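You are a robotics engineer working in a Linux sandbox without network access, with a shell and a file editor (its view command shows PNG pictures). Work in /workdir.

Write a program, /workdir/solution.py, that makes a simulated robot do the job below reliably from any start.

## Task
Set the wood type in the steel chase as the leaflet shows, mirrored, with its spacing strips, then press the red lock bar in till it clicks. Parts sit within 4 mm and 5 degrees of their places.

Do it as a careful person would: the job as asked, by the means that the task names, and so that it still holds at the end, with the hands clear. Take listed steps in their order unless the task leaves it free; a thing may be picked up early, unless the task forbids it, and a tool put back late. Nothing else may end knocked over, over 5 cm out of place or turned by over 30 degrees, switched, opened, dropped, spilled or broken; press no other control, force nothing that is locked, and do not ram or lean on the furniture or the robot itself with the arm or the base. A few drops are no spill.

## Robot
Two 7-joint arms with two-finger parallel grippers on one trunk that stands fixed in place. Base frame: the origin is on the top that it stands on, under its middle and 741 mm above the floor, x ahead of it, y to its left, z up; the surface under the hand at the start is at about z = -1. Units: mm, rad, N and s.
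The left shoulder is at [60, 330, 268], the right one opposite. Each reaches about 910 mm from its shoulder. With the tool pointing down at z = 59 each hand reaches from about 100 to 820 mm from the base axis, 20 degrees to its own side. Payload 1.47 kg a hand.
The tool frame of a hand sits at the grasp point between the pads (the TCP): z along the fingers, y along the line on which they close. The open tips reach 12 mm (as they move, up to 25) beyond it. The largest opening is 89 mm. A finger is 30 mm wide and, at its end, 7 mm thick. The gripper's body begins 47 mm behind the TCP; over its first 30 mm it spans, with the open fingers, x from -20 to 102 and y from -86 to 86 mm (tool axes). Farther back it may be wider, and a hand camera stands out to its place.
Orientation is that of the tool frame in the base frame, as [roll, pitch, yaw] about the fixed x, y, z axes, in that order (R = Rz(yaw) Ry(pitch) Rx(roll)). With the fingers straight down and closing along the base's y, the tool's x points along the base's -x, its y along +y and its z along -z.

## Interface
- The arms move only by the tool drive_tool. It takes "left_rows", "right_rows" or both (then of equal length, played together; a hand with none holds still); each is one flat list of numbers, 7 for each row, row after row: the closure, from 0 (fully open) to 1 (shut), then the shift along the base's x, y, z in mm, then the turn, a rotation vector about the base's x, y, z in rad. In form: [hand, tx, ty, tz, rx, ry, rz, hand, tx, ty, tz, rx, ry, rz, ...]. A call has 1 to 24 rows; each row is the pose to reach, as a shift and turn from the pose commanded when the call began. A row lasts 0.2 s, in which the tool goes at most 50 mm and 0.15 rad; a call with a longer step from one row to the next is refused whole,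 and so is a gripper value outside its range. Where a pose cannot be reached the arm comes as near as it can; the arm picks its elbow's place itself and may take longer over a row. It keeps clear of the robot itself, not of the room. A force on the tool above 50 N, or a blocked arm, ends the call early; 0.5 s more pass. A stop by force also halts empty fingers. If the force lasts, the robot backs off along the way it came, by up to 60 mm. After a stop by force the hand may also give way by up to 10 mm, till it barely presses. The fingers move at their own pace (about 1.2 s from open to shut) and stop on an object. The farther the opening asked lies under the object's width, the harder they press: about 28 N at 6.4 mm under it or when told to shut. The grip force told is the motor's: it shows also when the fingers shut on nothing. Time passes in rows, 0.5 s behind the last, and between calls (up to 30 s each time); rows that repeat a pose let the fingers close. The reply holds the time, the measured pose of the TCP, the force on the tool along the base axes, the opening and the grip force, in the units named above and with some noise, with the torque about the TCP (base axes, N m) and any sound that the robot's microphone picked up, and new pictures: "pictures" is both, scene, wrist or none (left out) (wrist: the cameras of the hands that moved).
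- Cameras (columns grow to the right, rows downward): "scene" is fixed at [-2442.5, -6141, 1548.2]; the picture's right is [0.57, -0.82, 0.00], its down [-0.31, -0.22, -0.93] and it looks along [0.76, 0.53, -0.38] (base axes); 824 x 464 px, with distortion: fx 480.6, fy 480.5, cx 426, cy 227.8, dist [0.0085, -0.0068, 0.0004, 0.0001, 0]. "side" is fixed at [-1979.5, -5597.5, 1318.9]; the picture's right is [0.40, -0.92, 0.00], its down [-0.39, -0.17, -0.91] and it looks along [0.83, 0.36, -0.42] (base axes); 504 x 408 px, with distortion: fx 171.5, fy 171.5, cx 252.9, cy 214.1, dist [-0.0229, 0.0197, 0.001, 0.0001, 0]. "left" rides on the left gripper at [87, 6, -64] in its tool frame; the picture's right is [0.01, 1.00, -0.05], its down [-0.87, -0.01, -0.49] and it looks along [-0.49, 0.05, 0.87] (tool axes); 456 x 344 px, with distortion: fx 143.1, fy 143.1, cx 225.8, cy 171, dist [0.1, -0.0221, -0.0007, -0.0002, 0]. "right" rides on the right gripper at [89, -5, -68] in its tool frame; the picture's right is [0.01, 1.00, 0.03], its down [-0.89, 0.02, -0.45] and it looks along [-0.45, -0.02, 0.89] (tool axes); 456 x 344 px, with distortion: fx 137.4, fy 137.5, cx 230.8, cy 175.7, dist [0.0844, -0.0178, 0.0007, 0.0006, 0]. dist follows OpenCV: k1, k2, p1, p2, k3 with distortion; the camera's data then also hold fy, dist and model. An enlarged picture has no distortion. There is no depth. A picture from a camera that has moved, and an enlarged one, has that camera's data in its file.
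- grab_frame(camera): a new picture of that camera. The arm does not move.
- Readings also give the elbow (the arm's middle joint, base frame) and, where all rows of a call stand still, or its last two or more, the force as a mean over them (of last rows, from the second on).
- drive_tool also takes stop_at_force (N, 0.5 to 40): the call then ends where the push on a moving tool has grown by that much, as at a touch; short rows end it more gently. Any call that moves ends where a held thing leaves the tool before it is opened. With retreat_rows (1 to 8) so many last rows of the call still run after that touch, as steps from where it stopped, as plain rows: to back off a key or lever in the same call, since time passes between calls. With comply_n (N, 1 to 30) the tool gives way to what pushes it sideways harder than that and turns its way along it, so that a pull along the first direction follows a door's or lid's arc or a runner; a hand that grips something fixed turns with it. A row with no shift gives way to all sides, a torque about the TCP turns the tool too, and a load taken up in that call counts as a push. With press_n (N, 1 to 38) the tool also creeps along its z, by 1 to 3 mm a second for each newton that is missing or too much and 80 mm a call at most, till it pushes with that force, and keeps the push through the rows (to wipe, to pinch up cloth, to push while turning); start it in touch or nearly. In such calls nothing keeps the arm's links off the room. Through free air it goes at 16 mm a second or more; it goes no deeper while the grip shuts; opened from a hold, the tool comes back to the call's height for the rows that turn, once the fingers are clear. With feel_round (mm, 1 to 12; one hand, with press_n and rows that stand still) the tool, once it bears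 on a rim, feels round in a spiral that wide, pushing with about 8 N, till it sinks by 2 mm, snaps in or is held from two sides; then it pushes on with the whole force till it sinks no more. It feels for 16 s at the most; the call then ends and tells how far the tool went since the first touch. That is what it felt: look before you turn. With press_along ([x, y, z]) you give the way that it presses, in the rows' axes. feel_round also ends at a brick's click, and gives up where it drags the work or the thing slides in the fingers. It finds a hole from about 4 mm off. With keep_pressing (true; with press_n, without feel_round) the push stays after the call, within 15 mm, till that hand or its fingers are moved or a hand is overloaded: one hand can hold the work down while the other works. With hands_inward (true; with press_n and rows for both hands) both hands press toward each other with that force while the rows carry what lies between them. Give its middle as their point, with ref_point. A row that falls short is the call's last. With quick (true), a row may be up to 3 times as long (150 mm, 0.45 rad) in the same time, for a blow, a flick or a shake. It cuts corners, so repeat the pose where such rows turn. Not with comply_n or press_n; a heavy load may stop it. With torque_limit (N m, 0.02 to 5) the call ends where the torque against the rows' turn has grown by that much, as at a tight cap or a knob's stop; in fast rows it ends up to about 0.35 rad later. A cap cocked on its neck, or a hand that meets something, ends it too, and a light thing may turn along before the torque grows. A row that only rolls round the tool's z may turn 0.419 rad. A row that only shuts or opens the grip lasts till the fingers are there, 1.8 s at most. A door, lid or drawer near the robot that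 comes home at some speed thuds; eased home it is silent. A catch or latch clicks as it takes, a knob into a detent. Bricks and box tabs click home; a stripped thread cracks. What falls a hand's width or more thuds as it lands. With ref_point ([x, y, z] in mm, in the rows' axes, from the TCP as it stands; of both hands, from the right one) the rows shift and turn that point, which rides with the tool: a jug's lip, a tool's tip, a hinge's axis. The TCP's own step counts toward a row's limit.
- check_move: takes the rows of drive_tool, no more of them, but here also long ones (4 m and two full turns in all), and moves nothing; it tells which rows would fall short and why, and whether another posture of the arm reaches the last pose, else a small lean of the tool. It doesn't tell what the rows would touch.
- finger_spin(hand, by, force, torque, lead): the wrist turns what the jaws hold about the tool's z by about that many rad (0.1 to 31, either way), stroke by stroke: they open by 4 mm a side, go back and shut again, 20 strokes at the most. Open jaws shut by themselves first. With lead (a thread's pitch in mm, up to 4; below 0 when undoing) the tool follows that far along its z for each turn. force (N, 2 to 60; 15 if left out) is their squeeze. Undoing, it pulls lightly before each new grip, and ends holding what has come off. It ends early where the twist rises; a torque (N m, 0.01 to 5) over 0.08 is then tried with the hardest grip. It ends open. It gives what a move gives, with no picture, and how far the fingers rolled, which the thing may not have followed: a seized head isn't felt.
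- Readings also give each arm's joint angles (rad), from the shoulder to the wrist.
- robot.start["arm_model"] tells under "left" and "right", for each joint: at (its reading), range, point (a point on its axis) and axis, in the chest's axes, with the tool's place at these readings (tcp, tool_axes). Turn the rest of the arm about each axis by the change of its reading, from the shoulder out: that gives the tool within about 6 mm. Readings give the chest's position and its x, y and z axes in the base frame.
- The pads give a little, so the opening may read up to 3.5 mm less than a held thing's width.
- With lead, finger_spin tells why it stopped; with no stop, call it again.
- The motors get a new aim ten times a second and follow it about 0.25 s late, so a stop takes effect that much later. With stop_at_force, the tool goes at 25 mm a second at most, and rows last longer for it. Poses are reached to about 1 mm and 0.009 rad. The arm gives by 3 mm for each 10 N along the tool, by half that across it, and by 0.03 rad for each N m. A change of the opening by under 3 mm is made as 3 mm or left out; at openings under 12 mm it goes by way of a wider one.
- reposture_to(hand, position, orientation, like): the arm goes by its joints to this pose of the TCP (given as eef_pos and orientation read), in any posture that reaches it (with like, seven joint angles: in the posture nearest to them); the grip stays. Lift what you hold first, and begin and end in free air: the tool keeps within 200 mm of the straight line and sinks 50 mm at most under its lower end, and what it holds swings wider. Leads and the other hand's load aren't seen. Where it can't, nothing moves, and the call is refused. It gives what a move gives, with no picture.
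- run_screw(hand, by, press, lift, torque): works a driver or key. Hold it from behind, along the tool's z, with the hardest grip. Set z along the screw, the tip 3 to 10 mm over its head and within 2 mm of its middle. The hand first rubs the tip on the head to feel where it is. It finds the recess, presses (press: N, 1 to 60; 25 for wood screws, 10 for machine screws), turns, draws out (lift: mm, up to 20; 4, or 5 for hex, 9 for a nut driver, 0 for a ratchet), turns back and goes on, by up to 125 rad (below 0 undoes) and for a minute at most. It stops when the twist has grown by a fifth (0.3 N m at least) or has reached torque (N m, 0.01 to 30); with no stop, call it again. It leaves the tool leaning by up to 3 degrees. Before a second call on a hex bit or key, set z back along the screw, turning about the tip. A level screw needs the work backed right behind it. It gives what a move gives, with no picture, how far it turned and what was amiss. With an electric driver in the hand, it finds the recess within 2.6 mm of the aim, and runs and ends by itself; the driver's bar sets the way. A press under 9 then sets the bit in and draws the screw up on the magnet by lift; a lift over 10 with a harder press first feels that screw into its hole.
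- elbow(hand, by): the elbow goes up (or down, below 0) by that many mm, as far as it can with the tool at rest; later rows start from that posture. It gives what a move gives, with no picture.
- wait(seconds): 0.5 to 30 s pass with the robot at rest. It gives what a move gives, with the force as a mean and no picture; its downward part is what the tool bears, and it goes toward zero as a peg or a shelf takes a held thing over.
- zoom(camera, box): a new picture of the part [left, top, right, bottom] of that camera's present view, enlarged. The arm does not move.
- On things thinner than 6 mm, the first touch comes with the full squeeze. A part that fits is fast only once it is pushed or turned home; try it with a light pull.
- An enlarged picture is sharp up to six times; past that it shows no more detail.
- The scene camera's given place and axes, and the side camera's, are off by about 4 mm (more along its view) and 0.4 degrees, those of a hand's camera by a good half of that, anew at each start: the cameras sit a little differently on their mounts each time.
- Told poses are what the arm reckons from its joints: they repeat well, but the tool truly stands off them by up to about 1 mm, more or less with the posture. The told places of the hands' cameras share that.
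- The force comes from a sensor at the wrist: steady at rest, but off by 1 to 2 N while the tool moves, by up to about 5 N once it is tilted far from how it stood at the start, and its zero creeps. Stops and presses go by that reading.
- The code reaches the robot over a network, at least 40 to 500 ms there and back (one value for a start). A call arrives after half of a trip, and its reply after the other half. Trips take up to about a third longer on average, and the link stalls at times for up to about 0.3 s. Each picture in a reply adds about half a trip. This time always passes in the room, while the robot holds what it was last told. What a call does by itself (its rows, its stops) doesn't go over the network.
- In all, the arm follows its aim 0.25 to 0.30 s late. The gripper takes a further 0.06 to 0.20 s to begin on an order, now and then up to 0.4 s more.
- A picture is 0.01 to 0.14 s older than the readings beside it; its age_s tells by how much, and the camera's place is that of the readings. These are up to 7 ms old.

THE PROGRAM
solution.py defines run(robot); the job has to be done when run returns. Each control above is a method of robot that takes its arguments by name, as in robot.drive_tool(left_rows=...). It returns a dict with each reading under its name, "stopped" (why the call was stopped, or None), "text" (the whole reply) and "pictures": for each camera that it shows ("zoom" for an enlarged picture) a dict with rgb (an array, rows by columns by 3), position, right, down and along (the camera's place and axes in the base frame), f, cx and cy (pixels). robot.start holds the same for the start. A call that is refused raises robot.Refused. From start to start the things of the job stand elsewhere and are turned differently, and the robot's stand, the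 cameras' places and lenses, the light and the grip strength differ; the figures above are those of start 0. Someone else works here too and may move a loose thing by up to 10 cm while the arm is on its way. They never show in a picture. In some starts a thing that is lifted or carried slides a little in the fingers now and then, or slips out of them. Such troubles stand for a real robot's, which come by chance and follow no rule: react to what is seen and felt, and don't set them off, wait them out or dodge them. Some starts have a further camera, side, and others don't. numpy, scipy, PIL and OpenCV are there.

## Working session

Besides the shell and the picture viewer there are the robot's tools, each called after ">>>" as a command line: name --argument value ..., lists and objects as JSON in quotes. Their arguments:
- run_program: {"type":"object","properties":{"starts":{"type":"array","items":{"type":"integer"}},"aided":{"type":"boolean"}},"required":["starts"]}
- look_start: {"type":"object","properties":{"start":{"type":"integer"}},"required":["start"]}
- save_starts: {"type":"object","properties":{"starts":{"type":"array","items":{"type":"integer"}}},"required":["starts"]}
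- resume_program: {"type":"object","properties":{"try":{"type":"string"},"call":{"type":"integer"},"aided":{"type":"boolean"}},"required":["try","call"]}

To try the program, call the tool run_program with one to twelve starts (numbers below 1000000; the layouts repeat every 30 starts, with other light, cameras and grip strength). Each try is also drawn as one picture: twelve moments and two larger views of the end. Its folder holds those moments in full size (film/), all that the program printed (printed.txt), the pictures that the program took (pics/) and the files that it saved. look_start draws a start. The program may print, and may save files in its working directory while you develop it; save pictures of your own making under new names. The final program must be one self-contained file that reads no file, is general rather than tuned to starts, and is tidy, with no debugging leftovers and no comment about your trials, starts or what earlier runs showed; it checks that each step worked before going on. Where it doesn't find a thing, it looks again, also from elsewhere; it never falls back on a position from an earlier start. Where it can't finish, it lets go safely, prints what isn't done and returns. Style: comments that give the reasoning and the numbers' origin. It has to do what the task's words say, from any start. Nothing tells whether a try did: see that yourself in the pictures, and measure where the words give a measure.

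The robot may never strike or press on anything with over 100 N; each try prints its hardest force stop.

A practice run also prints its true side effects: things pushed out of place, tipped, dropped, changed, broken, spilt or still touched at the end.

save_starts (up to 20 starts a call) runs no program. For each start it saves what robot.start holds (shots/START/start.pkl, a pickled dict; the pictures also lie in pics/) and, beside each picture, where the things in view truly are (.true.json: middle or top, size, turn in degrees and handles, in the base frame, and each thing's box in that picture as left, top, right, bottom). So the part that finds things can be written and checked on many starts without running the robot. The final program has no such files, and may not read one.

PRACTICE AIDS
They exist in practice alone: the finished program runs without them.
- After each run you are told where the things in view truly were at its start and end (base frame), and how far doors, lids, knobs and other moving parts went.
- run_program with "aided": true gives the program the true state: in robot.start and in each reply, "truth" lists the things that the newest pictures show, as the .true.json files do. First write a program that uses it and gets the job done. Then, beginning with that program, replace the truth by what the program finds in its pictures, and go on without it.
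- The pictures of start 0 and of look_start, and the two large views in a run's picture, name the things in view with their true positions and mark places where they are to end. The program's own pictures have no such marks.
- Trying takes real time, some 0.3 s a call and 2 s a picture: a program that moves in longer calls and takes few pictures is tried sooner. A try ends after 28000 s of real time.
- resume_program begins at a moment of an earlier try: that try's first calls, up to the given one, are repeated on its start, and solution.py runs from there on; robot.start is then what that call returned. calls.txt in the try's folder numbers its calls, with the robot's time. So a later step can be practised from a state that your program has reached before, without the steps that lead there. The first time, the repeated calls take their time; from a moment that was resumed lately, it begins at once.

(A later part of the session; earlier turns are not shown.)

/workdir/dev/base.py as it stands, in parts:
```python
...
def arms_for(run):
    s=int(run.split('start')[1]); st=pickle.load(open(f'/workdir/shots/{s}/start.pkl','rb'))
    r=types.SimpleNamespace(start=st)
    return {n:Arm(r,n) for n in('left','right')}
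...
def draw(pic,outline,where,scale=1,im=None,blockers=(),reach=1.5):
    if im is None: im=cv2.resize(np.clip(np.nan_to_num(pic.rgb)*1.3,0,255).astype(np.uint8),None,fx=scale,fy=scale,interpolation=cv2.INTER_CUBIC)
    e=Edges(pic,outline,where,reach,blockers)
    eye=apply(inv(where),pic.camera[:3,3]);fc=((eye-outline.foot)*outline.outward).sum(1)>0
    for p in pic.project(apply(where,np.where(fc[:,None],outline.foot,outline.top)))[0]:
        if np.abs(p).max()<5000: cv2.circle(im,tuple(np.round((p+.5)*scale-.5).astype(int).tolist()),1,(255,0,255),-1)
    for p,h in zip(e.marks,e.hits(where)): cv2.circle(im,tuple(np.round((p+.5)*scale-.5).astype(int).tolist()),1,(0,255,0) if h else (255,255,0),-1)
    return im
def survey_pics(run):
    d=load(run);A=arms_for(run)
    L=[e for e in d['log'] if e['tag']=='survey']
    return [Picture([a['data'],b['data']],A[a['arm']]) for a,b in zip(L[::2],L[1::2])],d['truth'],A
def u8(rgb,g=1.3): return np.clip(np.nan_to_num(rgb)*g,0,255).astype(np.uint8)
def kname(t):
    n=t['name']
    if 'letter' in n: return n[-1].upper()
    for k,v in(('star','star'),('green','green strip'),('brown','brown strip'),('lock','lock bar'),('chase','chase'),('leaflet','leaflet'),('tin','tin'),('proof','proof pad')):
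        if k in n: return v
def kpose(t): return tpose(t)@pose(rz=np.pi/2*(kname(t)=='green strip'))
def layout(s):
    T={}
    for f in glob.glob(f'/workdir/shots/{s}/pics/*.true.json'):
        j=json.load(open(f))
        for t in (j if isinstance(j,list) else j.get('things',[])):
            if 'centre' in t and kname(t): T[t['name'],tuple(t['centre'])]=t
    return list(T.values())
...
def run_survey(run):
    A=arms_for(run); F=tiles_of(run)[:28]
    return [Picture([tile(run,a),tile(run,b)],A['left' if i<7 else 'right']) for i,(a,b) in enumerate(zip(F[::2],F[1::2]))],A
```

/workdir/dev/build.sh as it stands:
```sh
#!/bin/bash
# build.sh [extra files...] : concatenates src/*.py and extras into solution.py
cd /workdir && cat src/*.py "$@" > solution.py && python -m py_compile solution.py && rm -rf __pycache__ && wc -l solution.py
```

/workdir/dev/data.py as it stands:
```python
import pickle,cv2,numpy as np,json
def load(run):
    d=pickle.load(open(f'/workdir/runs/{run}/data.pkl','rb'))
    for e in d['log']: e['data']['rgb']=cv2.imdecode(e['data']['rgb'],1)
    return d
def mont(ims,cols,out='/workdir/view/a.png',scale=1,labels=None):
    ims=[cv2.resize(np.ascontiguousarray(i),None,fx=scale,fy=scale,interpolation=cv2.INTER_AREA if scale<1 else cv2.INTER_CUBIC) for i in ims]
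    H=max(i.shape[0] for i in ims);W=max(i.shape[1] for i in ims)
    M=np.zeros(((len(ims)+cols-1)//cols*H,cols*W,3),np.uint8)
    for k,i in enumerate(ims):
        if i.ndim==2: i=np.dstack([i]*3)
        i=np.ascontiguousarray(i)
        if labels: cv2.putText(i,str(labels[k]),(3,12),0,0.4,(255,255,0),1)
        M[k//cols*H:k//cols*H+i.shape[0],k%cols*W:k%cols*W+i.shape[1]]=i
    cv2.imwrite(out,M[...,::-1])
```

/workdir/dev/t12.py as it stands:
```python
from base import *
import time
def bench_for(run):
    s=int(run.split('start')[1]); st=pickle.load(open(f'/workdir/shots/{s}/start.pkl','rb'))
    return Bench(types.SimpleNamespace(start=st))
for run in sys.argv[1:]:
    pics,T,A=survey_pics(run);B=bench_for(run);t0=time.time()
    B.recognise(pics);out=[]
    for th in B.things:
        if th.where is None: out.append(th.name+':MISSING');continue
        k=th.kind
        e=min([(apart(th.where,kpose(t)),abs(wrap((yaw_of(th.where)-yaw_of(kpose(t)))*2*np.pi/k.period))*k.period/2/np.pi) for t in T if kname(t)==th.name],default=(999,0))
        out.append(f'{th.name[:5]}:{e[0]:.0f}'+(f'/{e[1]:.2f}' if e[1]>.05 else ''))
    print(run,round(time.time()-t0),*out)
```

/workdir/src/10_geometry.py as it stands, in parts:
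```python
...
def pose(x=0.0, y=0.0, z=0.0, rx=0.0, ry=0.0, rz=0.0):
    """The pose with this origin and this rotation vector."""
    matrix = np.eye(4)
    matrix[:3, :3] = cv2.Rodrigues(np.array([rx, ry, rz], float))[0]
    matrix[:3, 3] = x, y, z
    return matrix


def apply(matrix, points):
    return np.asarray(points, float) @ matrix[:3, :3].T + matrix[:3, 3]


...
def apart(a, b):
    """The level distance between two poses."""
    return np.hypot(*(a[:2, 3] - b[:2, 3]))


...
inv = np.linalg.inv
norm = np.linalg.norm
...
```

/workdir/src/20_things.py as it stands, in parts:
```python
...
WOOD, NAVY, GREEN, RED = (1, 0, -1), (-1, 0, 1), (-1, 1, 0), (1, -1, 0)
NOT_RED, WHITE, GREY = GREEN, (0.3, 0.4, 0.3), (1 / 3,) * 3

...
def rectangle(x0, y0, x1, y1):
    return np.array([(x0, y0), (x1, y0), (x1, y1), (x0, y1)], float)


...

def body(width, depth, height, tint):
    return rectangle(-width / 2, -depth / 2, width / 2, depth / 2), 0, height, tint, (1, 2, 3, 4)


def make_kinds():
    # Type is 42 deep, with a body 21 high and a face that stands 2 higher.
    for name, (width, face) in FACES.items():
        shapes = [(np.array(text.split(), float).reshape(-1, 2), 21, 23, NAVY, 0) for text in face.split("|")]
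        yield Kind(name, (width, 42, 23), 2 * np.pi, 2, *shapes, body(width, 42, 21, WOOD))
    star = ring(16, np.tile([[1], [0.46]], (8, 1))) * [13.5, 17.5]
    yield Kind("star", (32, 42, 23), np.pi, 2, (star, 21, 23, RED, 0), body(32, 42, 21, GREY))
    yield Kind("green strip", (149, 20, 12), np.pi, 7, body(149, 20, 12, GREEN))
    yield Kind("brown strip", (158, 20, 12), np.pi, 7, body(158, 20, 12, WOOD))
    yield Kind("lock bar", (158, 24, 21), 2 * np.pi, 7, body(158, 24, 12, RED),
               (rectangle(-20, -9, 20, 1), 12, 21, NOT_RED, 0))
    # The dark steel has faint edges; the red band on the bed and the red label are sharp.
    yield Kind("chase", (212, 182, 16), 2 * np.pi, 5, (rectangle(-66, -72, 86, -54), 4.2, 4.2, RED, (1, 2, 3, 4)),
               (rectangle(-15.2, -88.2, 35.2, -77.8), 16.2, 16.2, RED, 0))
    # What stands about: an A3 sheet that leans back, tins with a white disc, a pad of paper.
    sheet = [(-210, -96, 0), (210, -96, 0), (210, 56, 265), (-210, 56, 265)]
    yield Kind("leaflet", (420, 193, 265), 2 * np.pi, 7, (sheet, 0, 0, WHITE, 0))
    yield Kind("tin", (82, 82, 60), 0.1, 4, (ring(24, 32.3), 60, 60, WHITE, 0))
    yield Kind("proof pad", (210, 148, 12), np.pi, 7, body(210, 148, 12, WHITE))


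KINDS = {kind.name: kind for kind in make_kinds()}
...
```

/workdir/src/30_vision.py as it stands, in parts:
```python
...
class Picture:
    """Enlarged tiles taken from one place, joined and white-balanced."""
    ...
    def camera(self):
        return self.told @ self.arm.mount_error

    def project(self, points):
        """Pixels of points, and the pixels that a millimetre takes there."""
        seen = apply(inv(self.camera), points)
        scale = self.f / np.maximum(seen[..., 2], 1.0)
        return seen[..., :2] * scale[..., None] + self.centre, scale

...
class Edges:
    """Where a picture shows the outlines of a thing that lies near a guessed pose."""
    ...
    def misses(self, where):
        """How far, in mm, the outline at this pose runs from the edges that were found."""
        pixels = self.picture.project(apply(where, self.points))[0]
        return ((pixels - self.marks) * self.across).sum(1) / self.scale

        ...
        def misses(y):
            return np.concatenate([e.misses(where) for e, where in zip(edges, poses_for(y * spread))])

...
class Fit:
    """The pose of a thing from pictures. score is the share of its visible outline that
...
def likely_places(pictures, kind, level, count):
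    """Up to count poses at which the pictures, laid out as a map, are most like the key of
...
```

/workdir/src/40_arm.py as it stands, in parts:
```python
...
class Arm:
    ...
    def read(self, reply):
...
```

View /workdir/view/a.png

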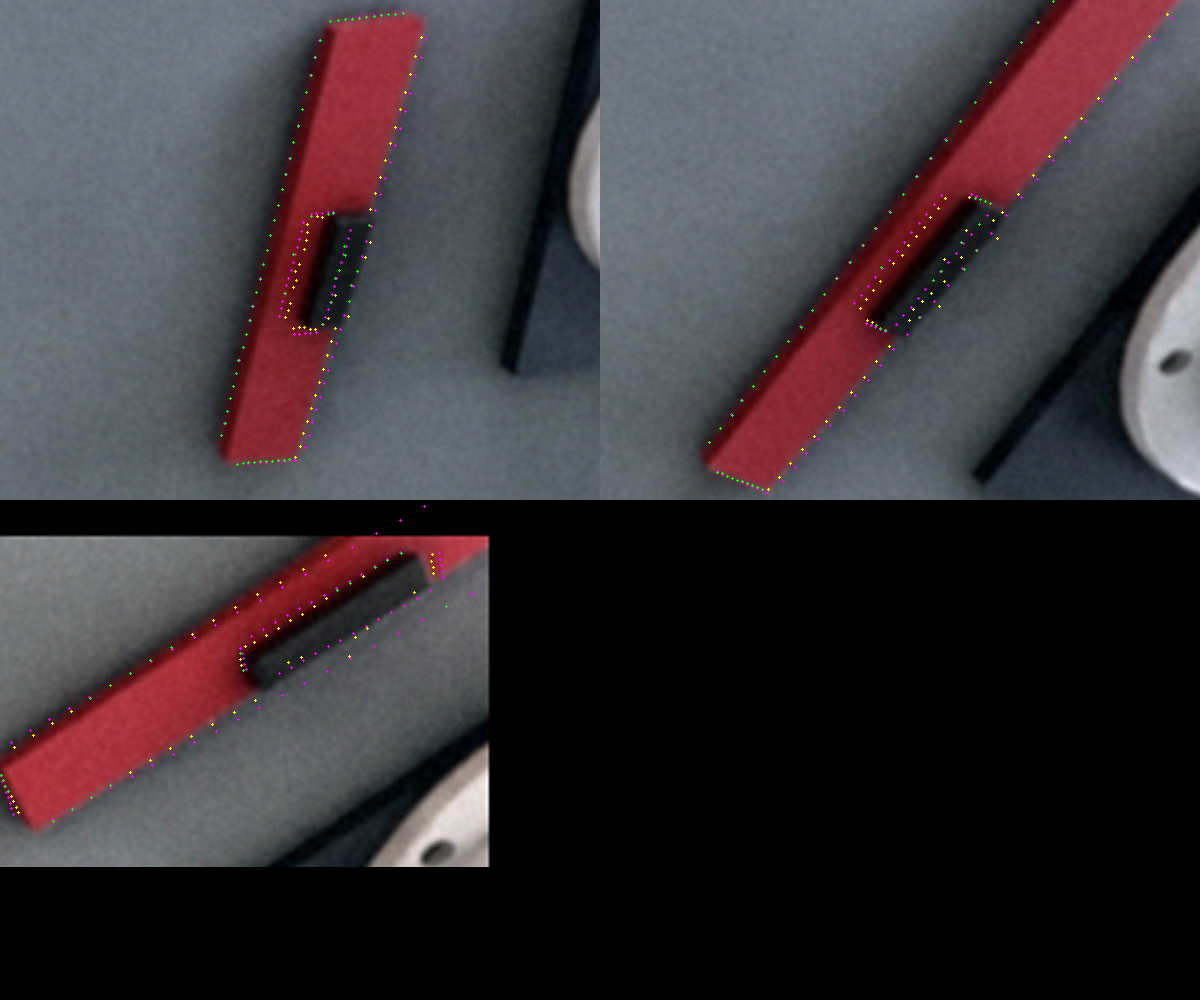

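```bash
cd /workdir && cat > dev/t13.py <<'EOF'
from base import *
run=sys.argv[1]
pics,A=run_survey(run)
n='lock bar';k=KINDS[n]
ims=[]
for p in pics:
    for g in likely_places([p],k,0,4):
        if apart(g,pose(80,-465))<30:
            for t in (0,np.pi):
                f=Fit([p],k.outline,g@pose(rz=t),(5,5,2,0,0,.1),(14,7,2,1.5))
                print('   ',round(f.score,2),round(f.weakest,2),round(f.seen,2),f.hits,f.counts,f.where[:3,3],f.change)
                c=p.project(f.where[:3,3])[0].astype(int)*3
                im=draw(p,KINDS[n].outline,f.where,3)
                ims.append(im[max(c[1]-250,0):c[1]+250,max(c[0]-300,0):c[0]+300])
mont(ims,2,scale=.8)
EOF
cd dev && python t13.py 012_start3
```

```text
    0.56 0.14 1.0 [11 28 10  4 11  0  0  0] [36 28 11 28 11  0  0  0] [  81.53 -461.5    -9.65] [ 3.86  7.64 -9.65  0.    0.    0.01]
    0.57 0.07 1.0 [19 22 11  2 11  0  0  0] [36 28 11 28 11  0  0  0] [  81.47 -462.6    -9.83] [-3.95 -6.54 -9.83  0.    0.    0.01]
    0.56 0.11 0.95 [13 28 11  3  5  0  0  0] [36 28 11 28  5  0  0  0] [  80.5  -462.68   -7.24] [-1.64  6.31 -7.24  0.    0.   -0.01]
    0.56 0.11 0.93 [20 21  4  3 11  0  0  0] [36 28  4 27 11  0  0  0] [  80.26 -464.14   -7.12] [ 1.73 -4.82 -7.12  0.    0.   -0.01]
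    0.49 0.11 0.63 [ 7 15 11  2  0  0  0  0] [27 15 11 19  0  0  0  0] [  79.95 -464.59   -3.95] [-3.38  2.61 -3.95  0.    0.   -0.02]
    0.57 0.0 0.72 [21 15  0  0 11  0  0  0] [36 20  0 15 11  0  0  0] [  79.39 -462.81   -8.17] [ 4.09 -4.34 -8.17  0.    0.   -0.04]
```

View /workdir/view/a.png

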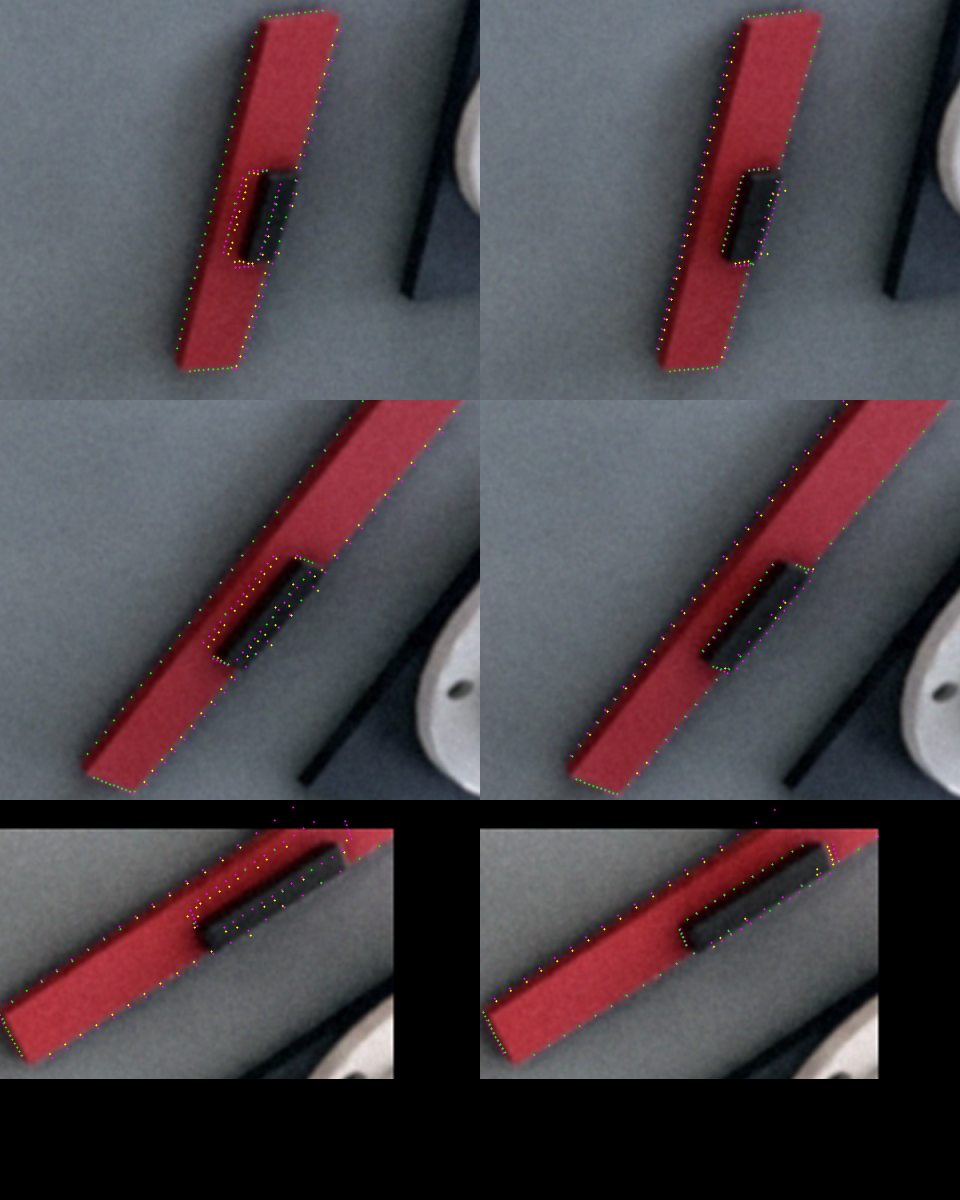

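```bash
cd /workdir/dev && python - <<'EOF'
from base import *
import collections
C=collections.defaultdict(list)
for s in [*range(30),34]:
    for t in layout(s): C[kname(t),tuple(t['size'])].append(s)
for k in sorted(C): print(k,len(C[k]),sorted(set(C[k]))[:12])
print([t for t in layout(0) if kname(t)=='lock bar'])
pics,A=run_survey('012_start3')
ims=[]
for p in pics:
    c,s=p.project(np.array([81,-462,0.]))
    if 0<c[0]<p.rgb.shape[1] and 0<c[1]<p.rgb.shape[0]:
        c=c.astype(int); ims.append(u8(p.rgb[max(c[1]-90,0):c[1]+90,max(c[0]-100,0):c[0]+100],1.6))
mont(ims,2,scale=3.5)
EOF
```

```text
('A', (40.0, 42.0, 23.0)) 14 [0, 2, 6, 7, 9, 12, 13, 17, 18, 23, 24, 26]
('C', (28.0, 42.0, 23.0)) 25 [0, 1, 3, 5, 7, 8, 10, 11, 13, 14, 15, 16]
('E', (24.0, 42.0, 23.0)) 52 [0, 1, 2, 3, 5, 6, 7, 8, 9, 10, 11, 12]
('K', (34.0, 42.0, 23.0)) 26 [0, 1, 2, 3, 5, 6, 8, 9, 10, 11, 12, 13]
('R', (32.0, 42.0, 23.0)) 53 [0, 1, 2, 3, 5, 6, 7, 8, 9, 10, 11, 12]
('T', (26.0, 42.0, 23.0)) 19 [0, 2, 3, 6, 7, 9, 11, 12, 17, 18, 20, 21]
('U', (30.0, 42.0, 23.0)) 27 [0, 1, 3, 5, 6, 7, 8, 9, 10, 11, 13, 14]
('W', (44.0, 42.0, 23.0)) 25 [1, 3, 5, 6, 7, 8, 9, 10, 11, 13, 14, 15]
('Y', (36.0, 42.0, 23.0)) 28 [0, 1, 2, 3, 5, 6, 7, 8, 9, 10, 11, 12]
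('brown strip', (158.0, 20.0, 12.0)) 59 [0, 1, 2, 3, 5, 6, 7, 8, 9, 10, 11, 12]
('chase', (212.0, 182.0, 16.0)) 30 [0, 1, 2, 3, 5, 6, 7, 8, 9, 10, 11, 12]
('green strip', (20.0, 149.0, 12.0)) 30 [0, 1, 2, 3, 5, 6, 7, 8, 9, 10, 11, 12]
('leaflet', (420.0, 193.0, 265.0)) 24 [0, 1, 2, 3, 5, 6, 7, 8, 9, 10, 12, 14]
('lock bar', (158.0, 24.0, 21.0)) 29 [0, 1, 2, 5, 6, 7, 8, 9, 10, 11, 12, 13]
('proof pad', (210.0, 148.0, 12.0)) 3 [12, 26, 27]
('star', (32.0, 42.0, 23.0)) 27 [0, 1, 3, 5, 6, 7, 8, 9, 10, 11, 13, 14]
('tin', (82.0, 82.0, 60.0)) 7 [2, 12, 23, 26, 34]
[{'name': 'lock bar', 'centre': [472.0, -505.0, 10.0], 'size': [158.0, 24.0, 21.0], 'yaw': 153.0, 'tilt': 0, 'foot_top_z': [-1.0, 20.0], 'box': [-15, 90, 12, 157]}]
```

View /workdir/view/a.png

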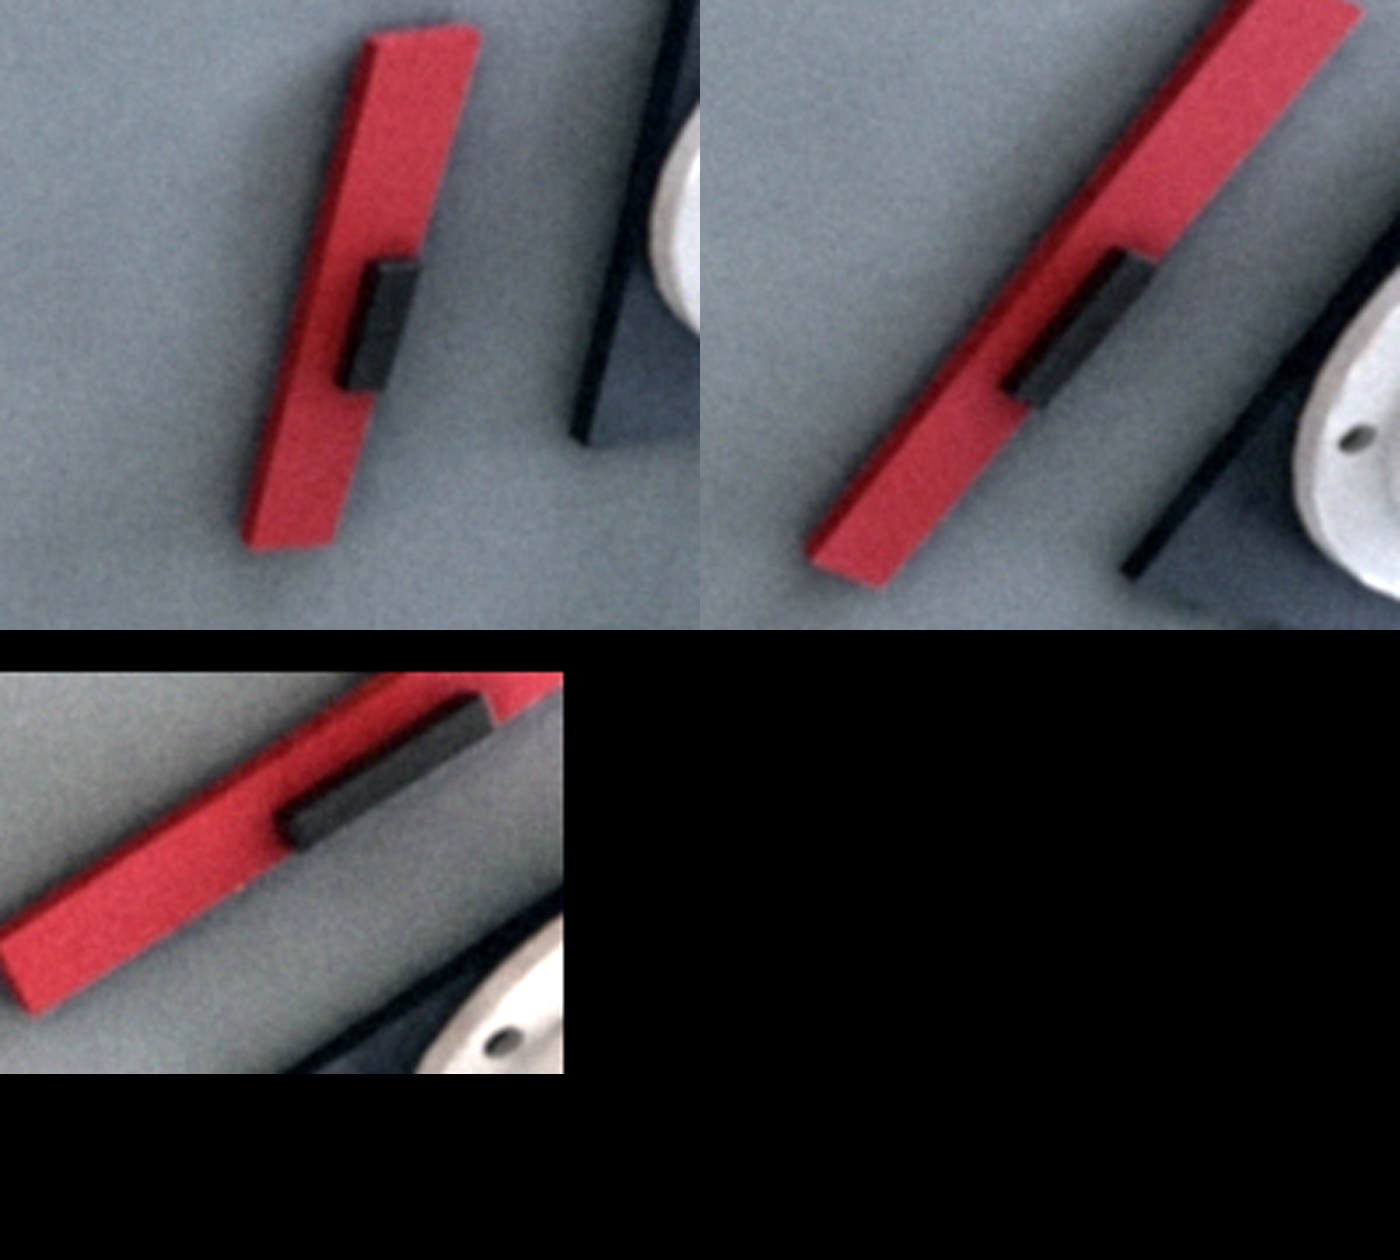

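```bash
cd /workdir/dev && cat > t14.py <<'EOF'
from base import *
import copy
P=[]
pics,A=run_survey('012_start3')
k=KINDS['lock bar']
def outline(fy,fym=-12,top=12):
    o=copy.deepcopy(k.outline)
    m=(o.group==3); o.foot[m,1]=fy
    m=(o.group==1); o.foot[m,1]=fym
    return o
for p in pics:
    for g in likely_places([p],k,0,4):
        if apart(g,pose(80,-465))<30: P.append((p,g@pose(rz=np.pi)@pose(z=-9)))
for run in ['009_start%d'%s for s in (1,7,12,15,20,22)]:
    pics,T,A=survey_pics(run); w=[kpose(t) for t in T if kname(t)=='lock bar'][0]
    for p in pics:
        f=Fit([p],k.outline,w,(5,5,2,0,0,.1),(7,5,2,1.5))
        if f.seen>.7: P.append((p,f.where))
for p,w in P:
    eye=apply(inv(w),p.camera[:3,3])
    out=[]
    for fy in (12,10,8,6,4):
        f=Fit([p],outline(fy),w,(5,5,2,0,0,.1),(7,5,2,1.5)); e=Edges(p,outline(fy),f.where,2); m=e.misses(f.where)
        out.append(f'{f.score:.2f}/{np.median(m[e.groups==1])+np.median(m[e.groups==3]):.1f}')
    print(np.round(eye[1]/eye[2],2),*out)
EOF
python t14.py 2>/dev/null | sort -n
```

```text
-1.35 0.67/1.2 0.67/1.2 0.67/1.2 0.67/1.2 0.67/1.2
-0.94 0.73/1.0 0.73/1.0 0.73/1.0 0.73/1.0 0.73/1.0
-0.9 0.75/1.3 0.75/1.3 0.75/1.3 0.75/1.3 0.75/1.3
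-0.74 0.71/1.4 0.71/1.4 0.71/1.4 0.71/1.4 0.71/1.4
-0.6 0.75/1.6 0.75/1.6 0.75/1.6 0.75/1.6 0.75/1.6
-0.55 0.75/1.2 0.75/1.2 0.75/1.2 0.75/1.2 0.75/1.2
-0.5 0.94/0.8 0.94/0.8 0.94/0.8 0.94/0.8 0.94/0.8
-0.45 0.95/0.9 0.95/0.9 0.95/0.9 0.95/0.9 0.95/0.9
-0.43 0.96/0.7 0.96/0.7 0.96/0.7 0.96/0.7 0.96/0.7
-0.35 0.88/0.5 0.88/0.5 0.88/0.5 0.88/0.5 0.88/0.5
-0.24 0.84/0.2 0.84/0.2 0.84/0.2 0.84/0.2 0.84/0.2
-0.11 0.96/-0.5 0.96/-0.5 0.96/-0.5 0.96/-0.5 0.96/-0.5
-0.1 0.94/-0.3 0.94/-0.3 0.94/-0.3 0.94/-0.3 0.94/-0.3
-0.09 0.98/-0.2 0.98/-0.2 0.98/-0.2 0.98/-0.2 0.98/-0.2
-0.06 0.75/-0.3 0.75/-0.3 0.75/-0.3 0.75/-0.3 0.75/-0.3
0.06 0.89/-0.8 0.64/-2.9 0.64/-3.6 0.69/-0.3 0.66/-1.3
0.17 0.78/-0.3 0.53/-2.3 0.54/-3.5 0.54/-3.9 0.54/-3.6
0.32 0.74/1.2 0.82/-0.5 0.60/-2.4 0.60/-3.3 0.60/-3.8
0.37 0.83/0.2 0.63/-1.6 0.58/-3.2 0.58/-3.8 0.58/-4.1
0.49 0.61/1.3 0.73/-0.4 0.57/-1.7 0.54/-2.0 0.30/-3.7
0.53 0.60/1.5 0.80/-0.3 0.56/-2.1 0.54/-1.8 0.52/1.1
0.53 0.78/0.9 0.81/-0.7 0.56/-2.4 0.35/-3.8 0.55/-2.7
0.61 0.56/1.4 0.79/-0.0 0.54/-1.8 0.37/-3.0 0.48/-2.8
0.93 0.76/1.3 0.79/-0.2 0.64/-1.4 0.42/-2.1 0.39/-2.0
```

```bash
cd /workdir/dev && ls ../runs/*/data.pkl && python - <<'EOF'
from base import *
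ims=[];lab=[]
for run in ['004_start0','005_start0','006_start3','007_start19','008_start9','008_start18','010_start6','011_start2']:
    try: d=load(run)
    except Exception as e: print(run,'none');continue
    A=arms_for(run)
    T=[t for t in d['truth'] if kname(t)=='lock bar'] if 'truth' in d else []
    if not T: continue
    w=kpose(T[0])
    for e in d['log']:
        if e.get('arm') not in A or 'f' not in e['data']: continue
        p=Picture([e['data']],A[e['arm']]); eye=apply(inv(w),p.camera[:3,3])
        for s in (-1,1):
            c,sc=p.project(apply(w,[s*79,0,6.]))
            if s*eye[0]-79>0.35*eye[2] and 20<c[0]<p.rgb.shape[1]-20 and 20<c[1]<p.rgb.shape[0]-20:
                r=int(25*sc); c=c.astype(int)
                ims.append((sc*(s*eye[0]-79)/norm(eye),cv2.resize(u8(p.rgb[max(c[1]-r,0):c[1]+r,max(c[0]-r,0):c[0]+r],1.8),(300,300),interpolation=cv2.INTER_CUBIC),f'{run} {sc:.1f} {eye.round()}'))
ims.sort(key=lambda a:-a[0]); print(len(ims))
mont([i[1] for i in ims[:8]],4,labels=[i[2] for i in ims[:8]])
EOF
```

```text
../runs/008_start18/data.pkl
../runs/008_start9/data.pkl
../runs/009_start1/data.pkl
../runs/009_start12/data.pkl
../runs/009_start15/data.pkl
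../runs/009_start20/data.pkl
../runs/009_start22/data.pkl
../runs/009_start7/data.pkl
004_start0 none
005_start0 none
006_start3 none
007_start19 none
010_start6 none
011_start2 none
4
```

View /workdir/view/a.png

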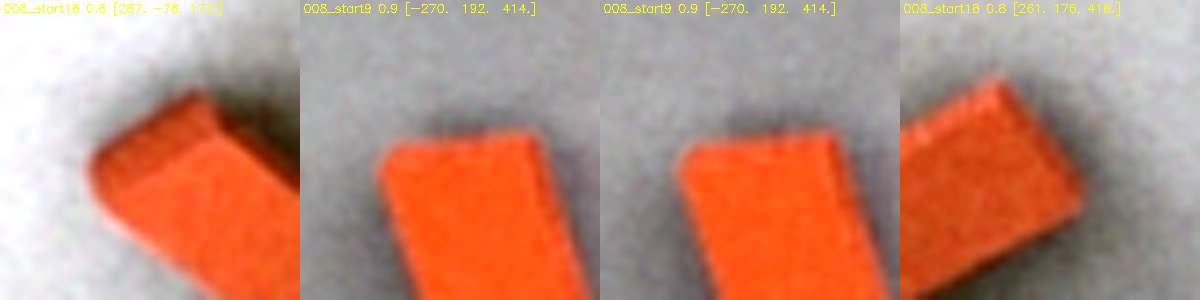

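```bash
cd /workdir && python - <<'EOF'
p='src/20_things.py'; s=open(p).read()
s=s.replace("NOT_RED, WHITE, GREY = GREEN, (0.3, 0.4, 0.3), (1 / 3,) * 3","BLACK, WHITE, GREY = (-1, 0, 0), (0.3, 0.4, 0.3), (1 / 3,) * 3")
s=s.replace('''def body(width, depth, height, tint):
    return rectangle(-width / 2, -depth / 2, width / 2, depth / 2), 0, height, tint, (1, 2, 3, 4)''','''def body(width, depth, height, tint, chamfer=0.0):
    return rectangle(-width / 2, -depth / 2, width / 2, depth / 2), chamfer, height, tint, (1, 2, 3, 4)''')
s=s.replace("body(158, 24, 12, RED),","body(158, 24, 12, RED, 2.8),").replace("12, 21, NOT_RED, 0","12, 21, BLACK, 0")
open(p,'w').write(s)
EOF
cd dev && python t13.py 012_start3 && python t12.py 009_start{1,7,12}; ./build.sh dev/spy.py
```

```text
    0.68 0.08 1.0 [ 3 28 11 24 11  0  0  0] [36 28 11 28 11  0  0  0] [  79.96 -463.71   -8.  ] [ 2.6   5.25 -8.    0.    0.    0.01]
    0.9 0.79 1.0 [31 22 11 28 11  0  0  0] [36 28 11 28 11  0  0  0] [  80.03 -463.85   -8.15] [-2.69 -5.12 -8.15  0.    0.    0.01]
    0.68 0.19 0.94 [ 7 28 11 23  4  0  0  0] [36 28 11 28  4  0  0  0] [  80.32 -464.41   -7.21] [-1.64  4.57 -7.21  0.    0.   -0.01]
    0.9 0.79 0.94 [31 22  4 28 11  0  0  0] [36 28  4 28 11  0  0  0] [  80.29 -464.5    -7.27] [ 1.66 -4.48 -7.27  0.    0.   -0.02]
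    0.67 0.34 0.66 [10 15 11 14  0  0  0  0] [29 15 11 20  0  0  0  0] [  80.5  -465.09   -4.03] [-5.66  4.93 -4.03  0.    0.   -0.04]
    0.83 0.7 0.72 [30 14  0 13 11  0  0  0] [36 20  0 15 11  0  0  0] [  80.01 -463.62   -7.49] [ 6.27 -6.36 -7.49  0.    0.   -0.03]
009_start1 36 chase:2 green:4 brown:3 Y:2 R:6 R:2 U:1 C:6 brown:1 star:6 K:3 E:4 E:9 W:3 lock :4 leafl:3 tin:1 tin:122 proof:4 A:6 T:6
009_start7 31 chase:2 green:2 brown:5 Y:1 R:1 R:1 U:0 C:1 brown:3 star:1 K:1 E:1 E:1 W:1 lock :0 leafl:1 tin:170 tin:3 proof:2 A:0 T:0
009_start12 36 chase:5 green:6 brown:6 Y:5 R:5 R:5 U:6 C:1 brown:4 star:6 K:3 E:2 E:2 W:1 lock :2 leafl:6 tin:3 tin:4 proof:3 A:2 T:2
1326 solution.py
```

>>> run_program --starts '[3]' --aided true

```text
start 3: the program ran to its end; ended at 375 s after 226 calls; force stops 0; side effects: none; picture: runs/013_start3/film.png
truly, at the start (base frame, mm): steel chase middle [241.0, -45.0, -1.0], turned 171.0 degrees; green spacing strip middle [269.0, 427.0, -3.0], turned 130.0 degrees; brown spacing strip middle [538.0, 267.0, -3.0], turned -99.0 degrees; brown spacing strip middle [393.0, -245.0, -3.0], turned -86.0 degrees; wood letter c middle [430.0, 314.0, 2.0], turned -31.0 degrees; wood letter u middle [134.0, -164.0, 2.0], turned 157.0 degrees; wood letter r middle [278.0, 237.0, 2.0], turned 20.0 degrees; wood letter r middle [419.0, 229.0, 2.0], turned 37.0 degrees; wood letter y middle [404.0, 71.0, 2.0], turned -91.0 degrees; wood letter w middle [463.0, -142.0, 2.0], turned -36.0 degrees; wood letter e middle [312.0, -516.0, 2.0], turned 50.0 degrees; wood letter e middle [266.0, -380.0, 2.0], turned 15.0 degrees; wood letter k middle [165.0, 165.0, 2.0], turned -140.0 degrees; star block middle [286.0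, 172.0, 2.0], turned -120.0 degrees; leaflet middle [638.0, -159.0, 123.0], turned -99.0 degrees; wood letter t middle [324.0, -296.0, 2.0], turned -101.0 degrees
truly, at the end (base frame, mm): steel chase middle [242.0, -45.0, -1.0], turned 171.0 degrees; green spacing strip middle [320.0, -58.0, 1.0], turned 171.0 degrees; brown spacing strip middle [538.0, 267.0, -3.0], turned -99.0 degrees; brown spacing strip middle [222.0, -108.0, 1.0], turned -9.0 degrees; wood letter c middle [430.0, 314.0, 2.0], turned -31.0 degrees; wood letter u middle [134.0, -164.0, 2.0], turned 157.0 degrees; wood letter r middle [310.0, 87.0, 2.0], turned -113.0 degrees; wood letter r middle [419.0, 229.0, 2.0], turned 37.0 degrees; wood letter y middle [287.0, -86.0, 6.0], turned 171.0 degrees; wood letter w middle [463.0, -142.0, 2.0], turned -36.0 degrees; wood letter e middle [312.0, -516.0, 2.0], turned 50.0 degrees; wood letter e middle [266.0, -380.0, 2.0], turned 15.0 degrees; wood letter k middle [165.0, 165.0, 2.0], turned -140.0 degrees; star block middle [286.0, 172.0, 2.0], turned -120.0 degrees; lock bar middle [80.0, -463.0, 1.0], turned 173.0 degrees; wood letter a middle [263.0, -238.0, 2.0], turned -73.0 degrees
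Trying again: the green strip was 19 mm from where it was expected.
Trying again: the brown strip was 20 mm from where it was expected.
Trying again: the fingers missed the Y.
Trying again: the Y was 77 mm from where it was expected.
Trying again: the left arm was stopped: stopped (left hand): the held thing left the tool; the commanded pose is now the measured one.
Trying again: the R isn't seen in the fingers.
Trying again: the R isn't seen in the fingers.
Trying again: the R isn't seen in the fingers.
Trying again: the R isn't seen in the fingers.
Trying again: the R isn't seen in the fingers.
Trying again: the R isn't seen in the fingers.
Trying again: the R isn't seen in the fingers.
Trying again: the R isn't seen in the fingers.
Trying again: the R isn't seen in the fingers.
Trying again: the R isn't seen in the fingers.
Trying again: the R isn't seen in the fingers.
Trying again: the R isn't seen in the fingers.
CRASH ).work()
    ~~~~~~~~~~~~~~~^^
  File "solution.py", line 1243, in work
    self.insist(partial(self.advance, slot), 14)
    ~~~~~~~~~~~^^^^^^^^^^^^^^^^^^^^^^^^^^^^^^^^^
  File "solution.py", line 1229, in insist
    raise GiveUp("a step failed too often")
<run_path>.GiveUp: a step failed too often

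set 3 real 351 cpu 43
```

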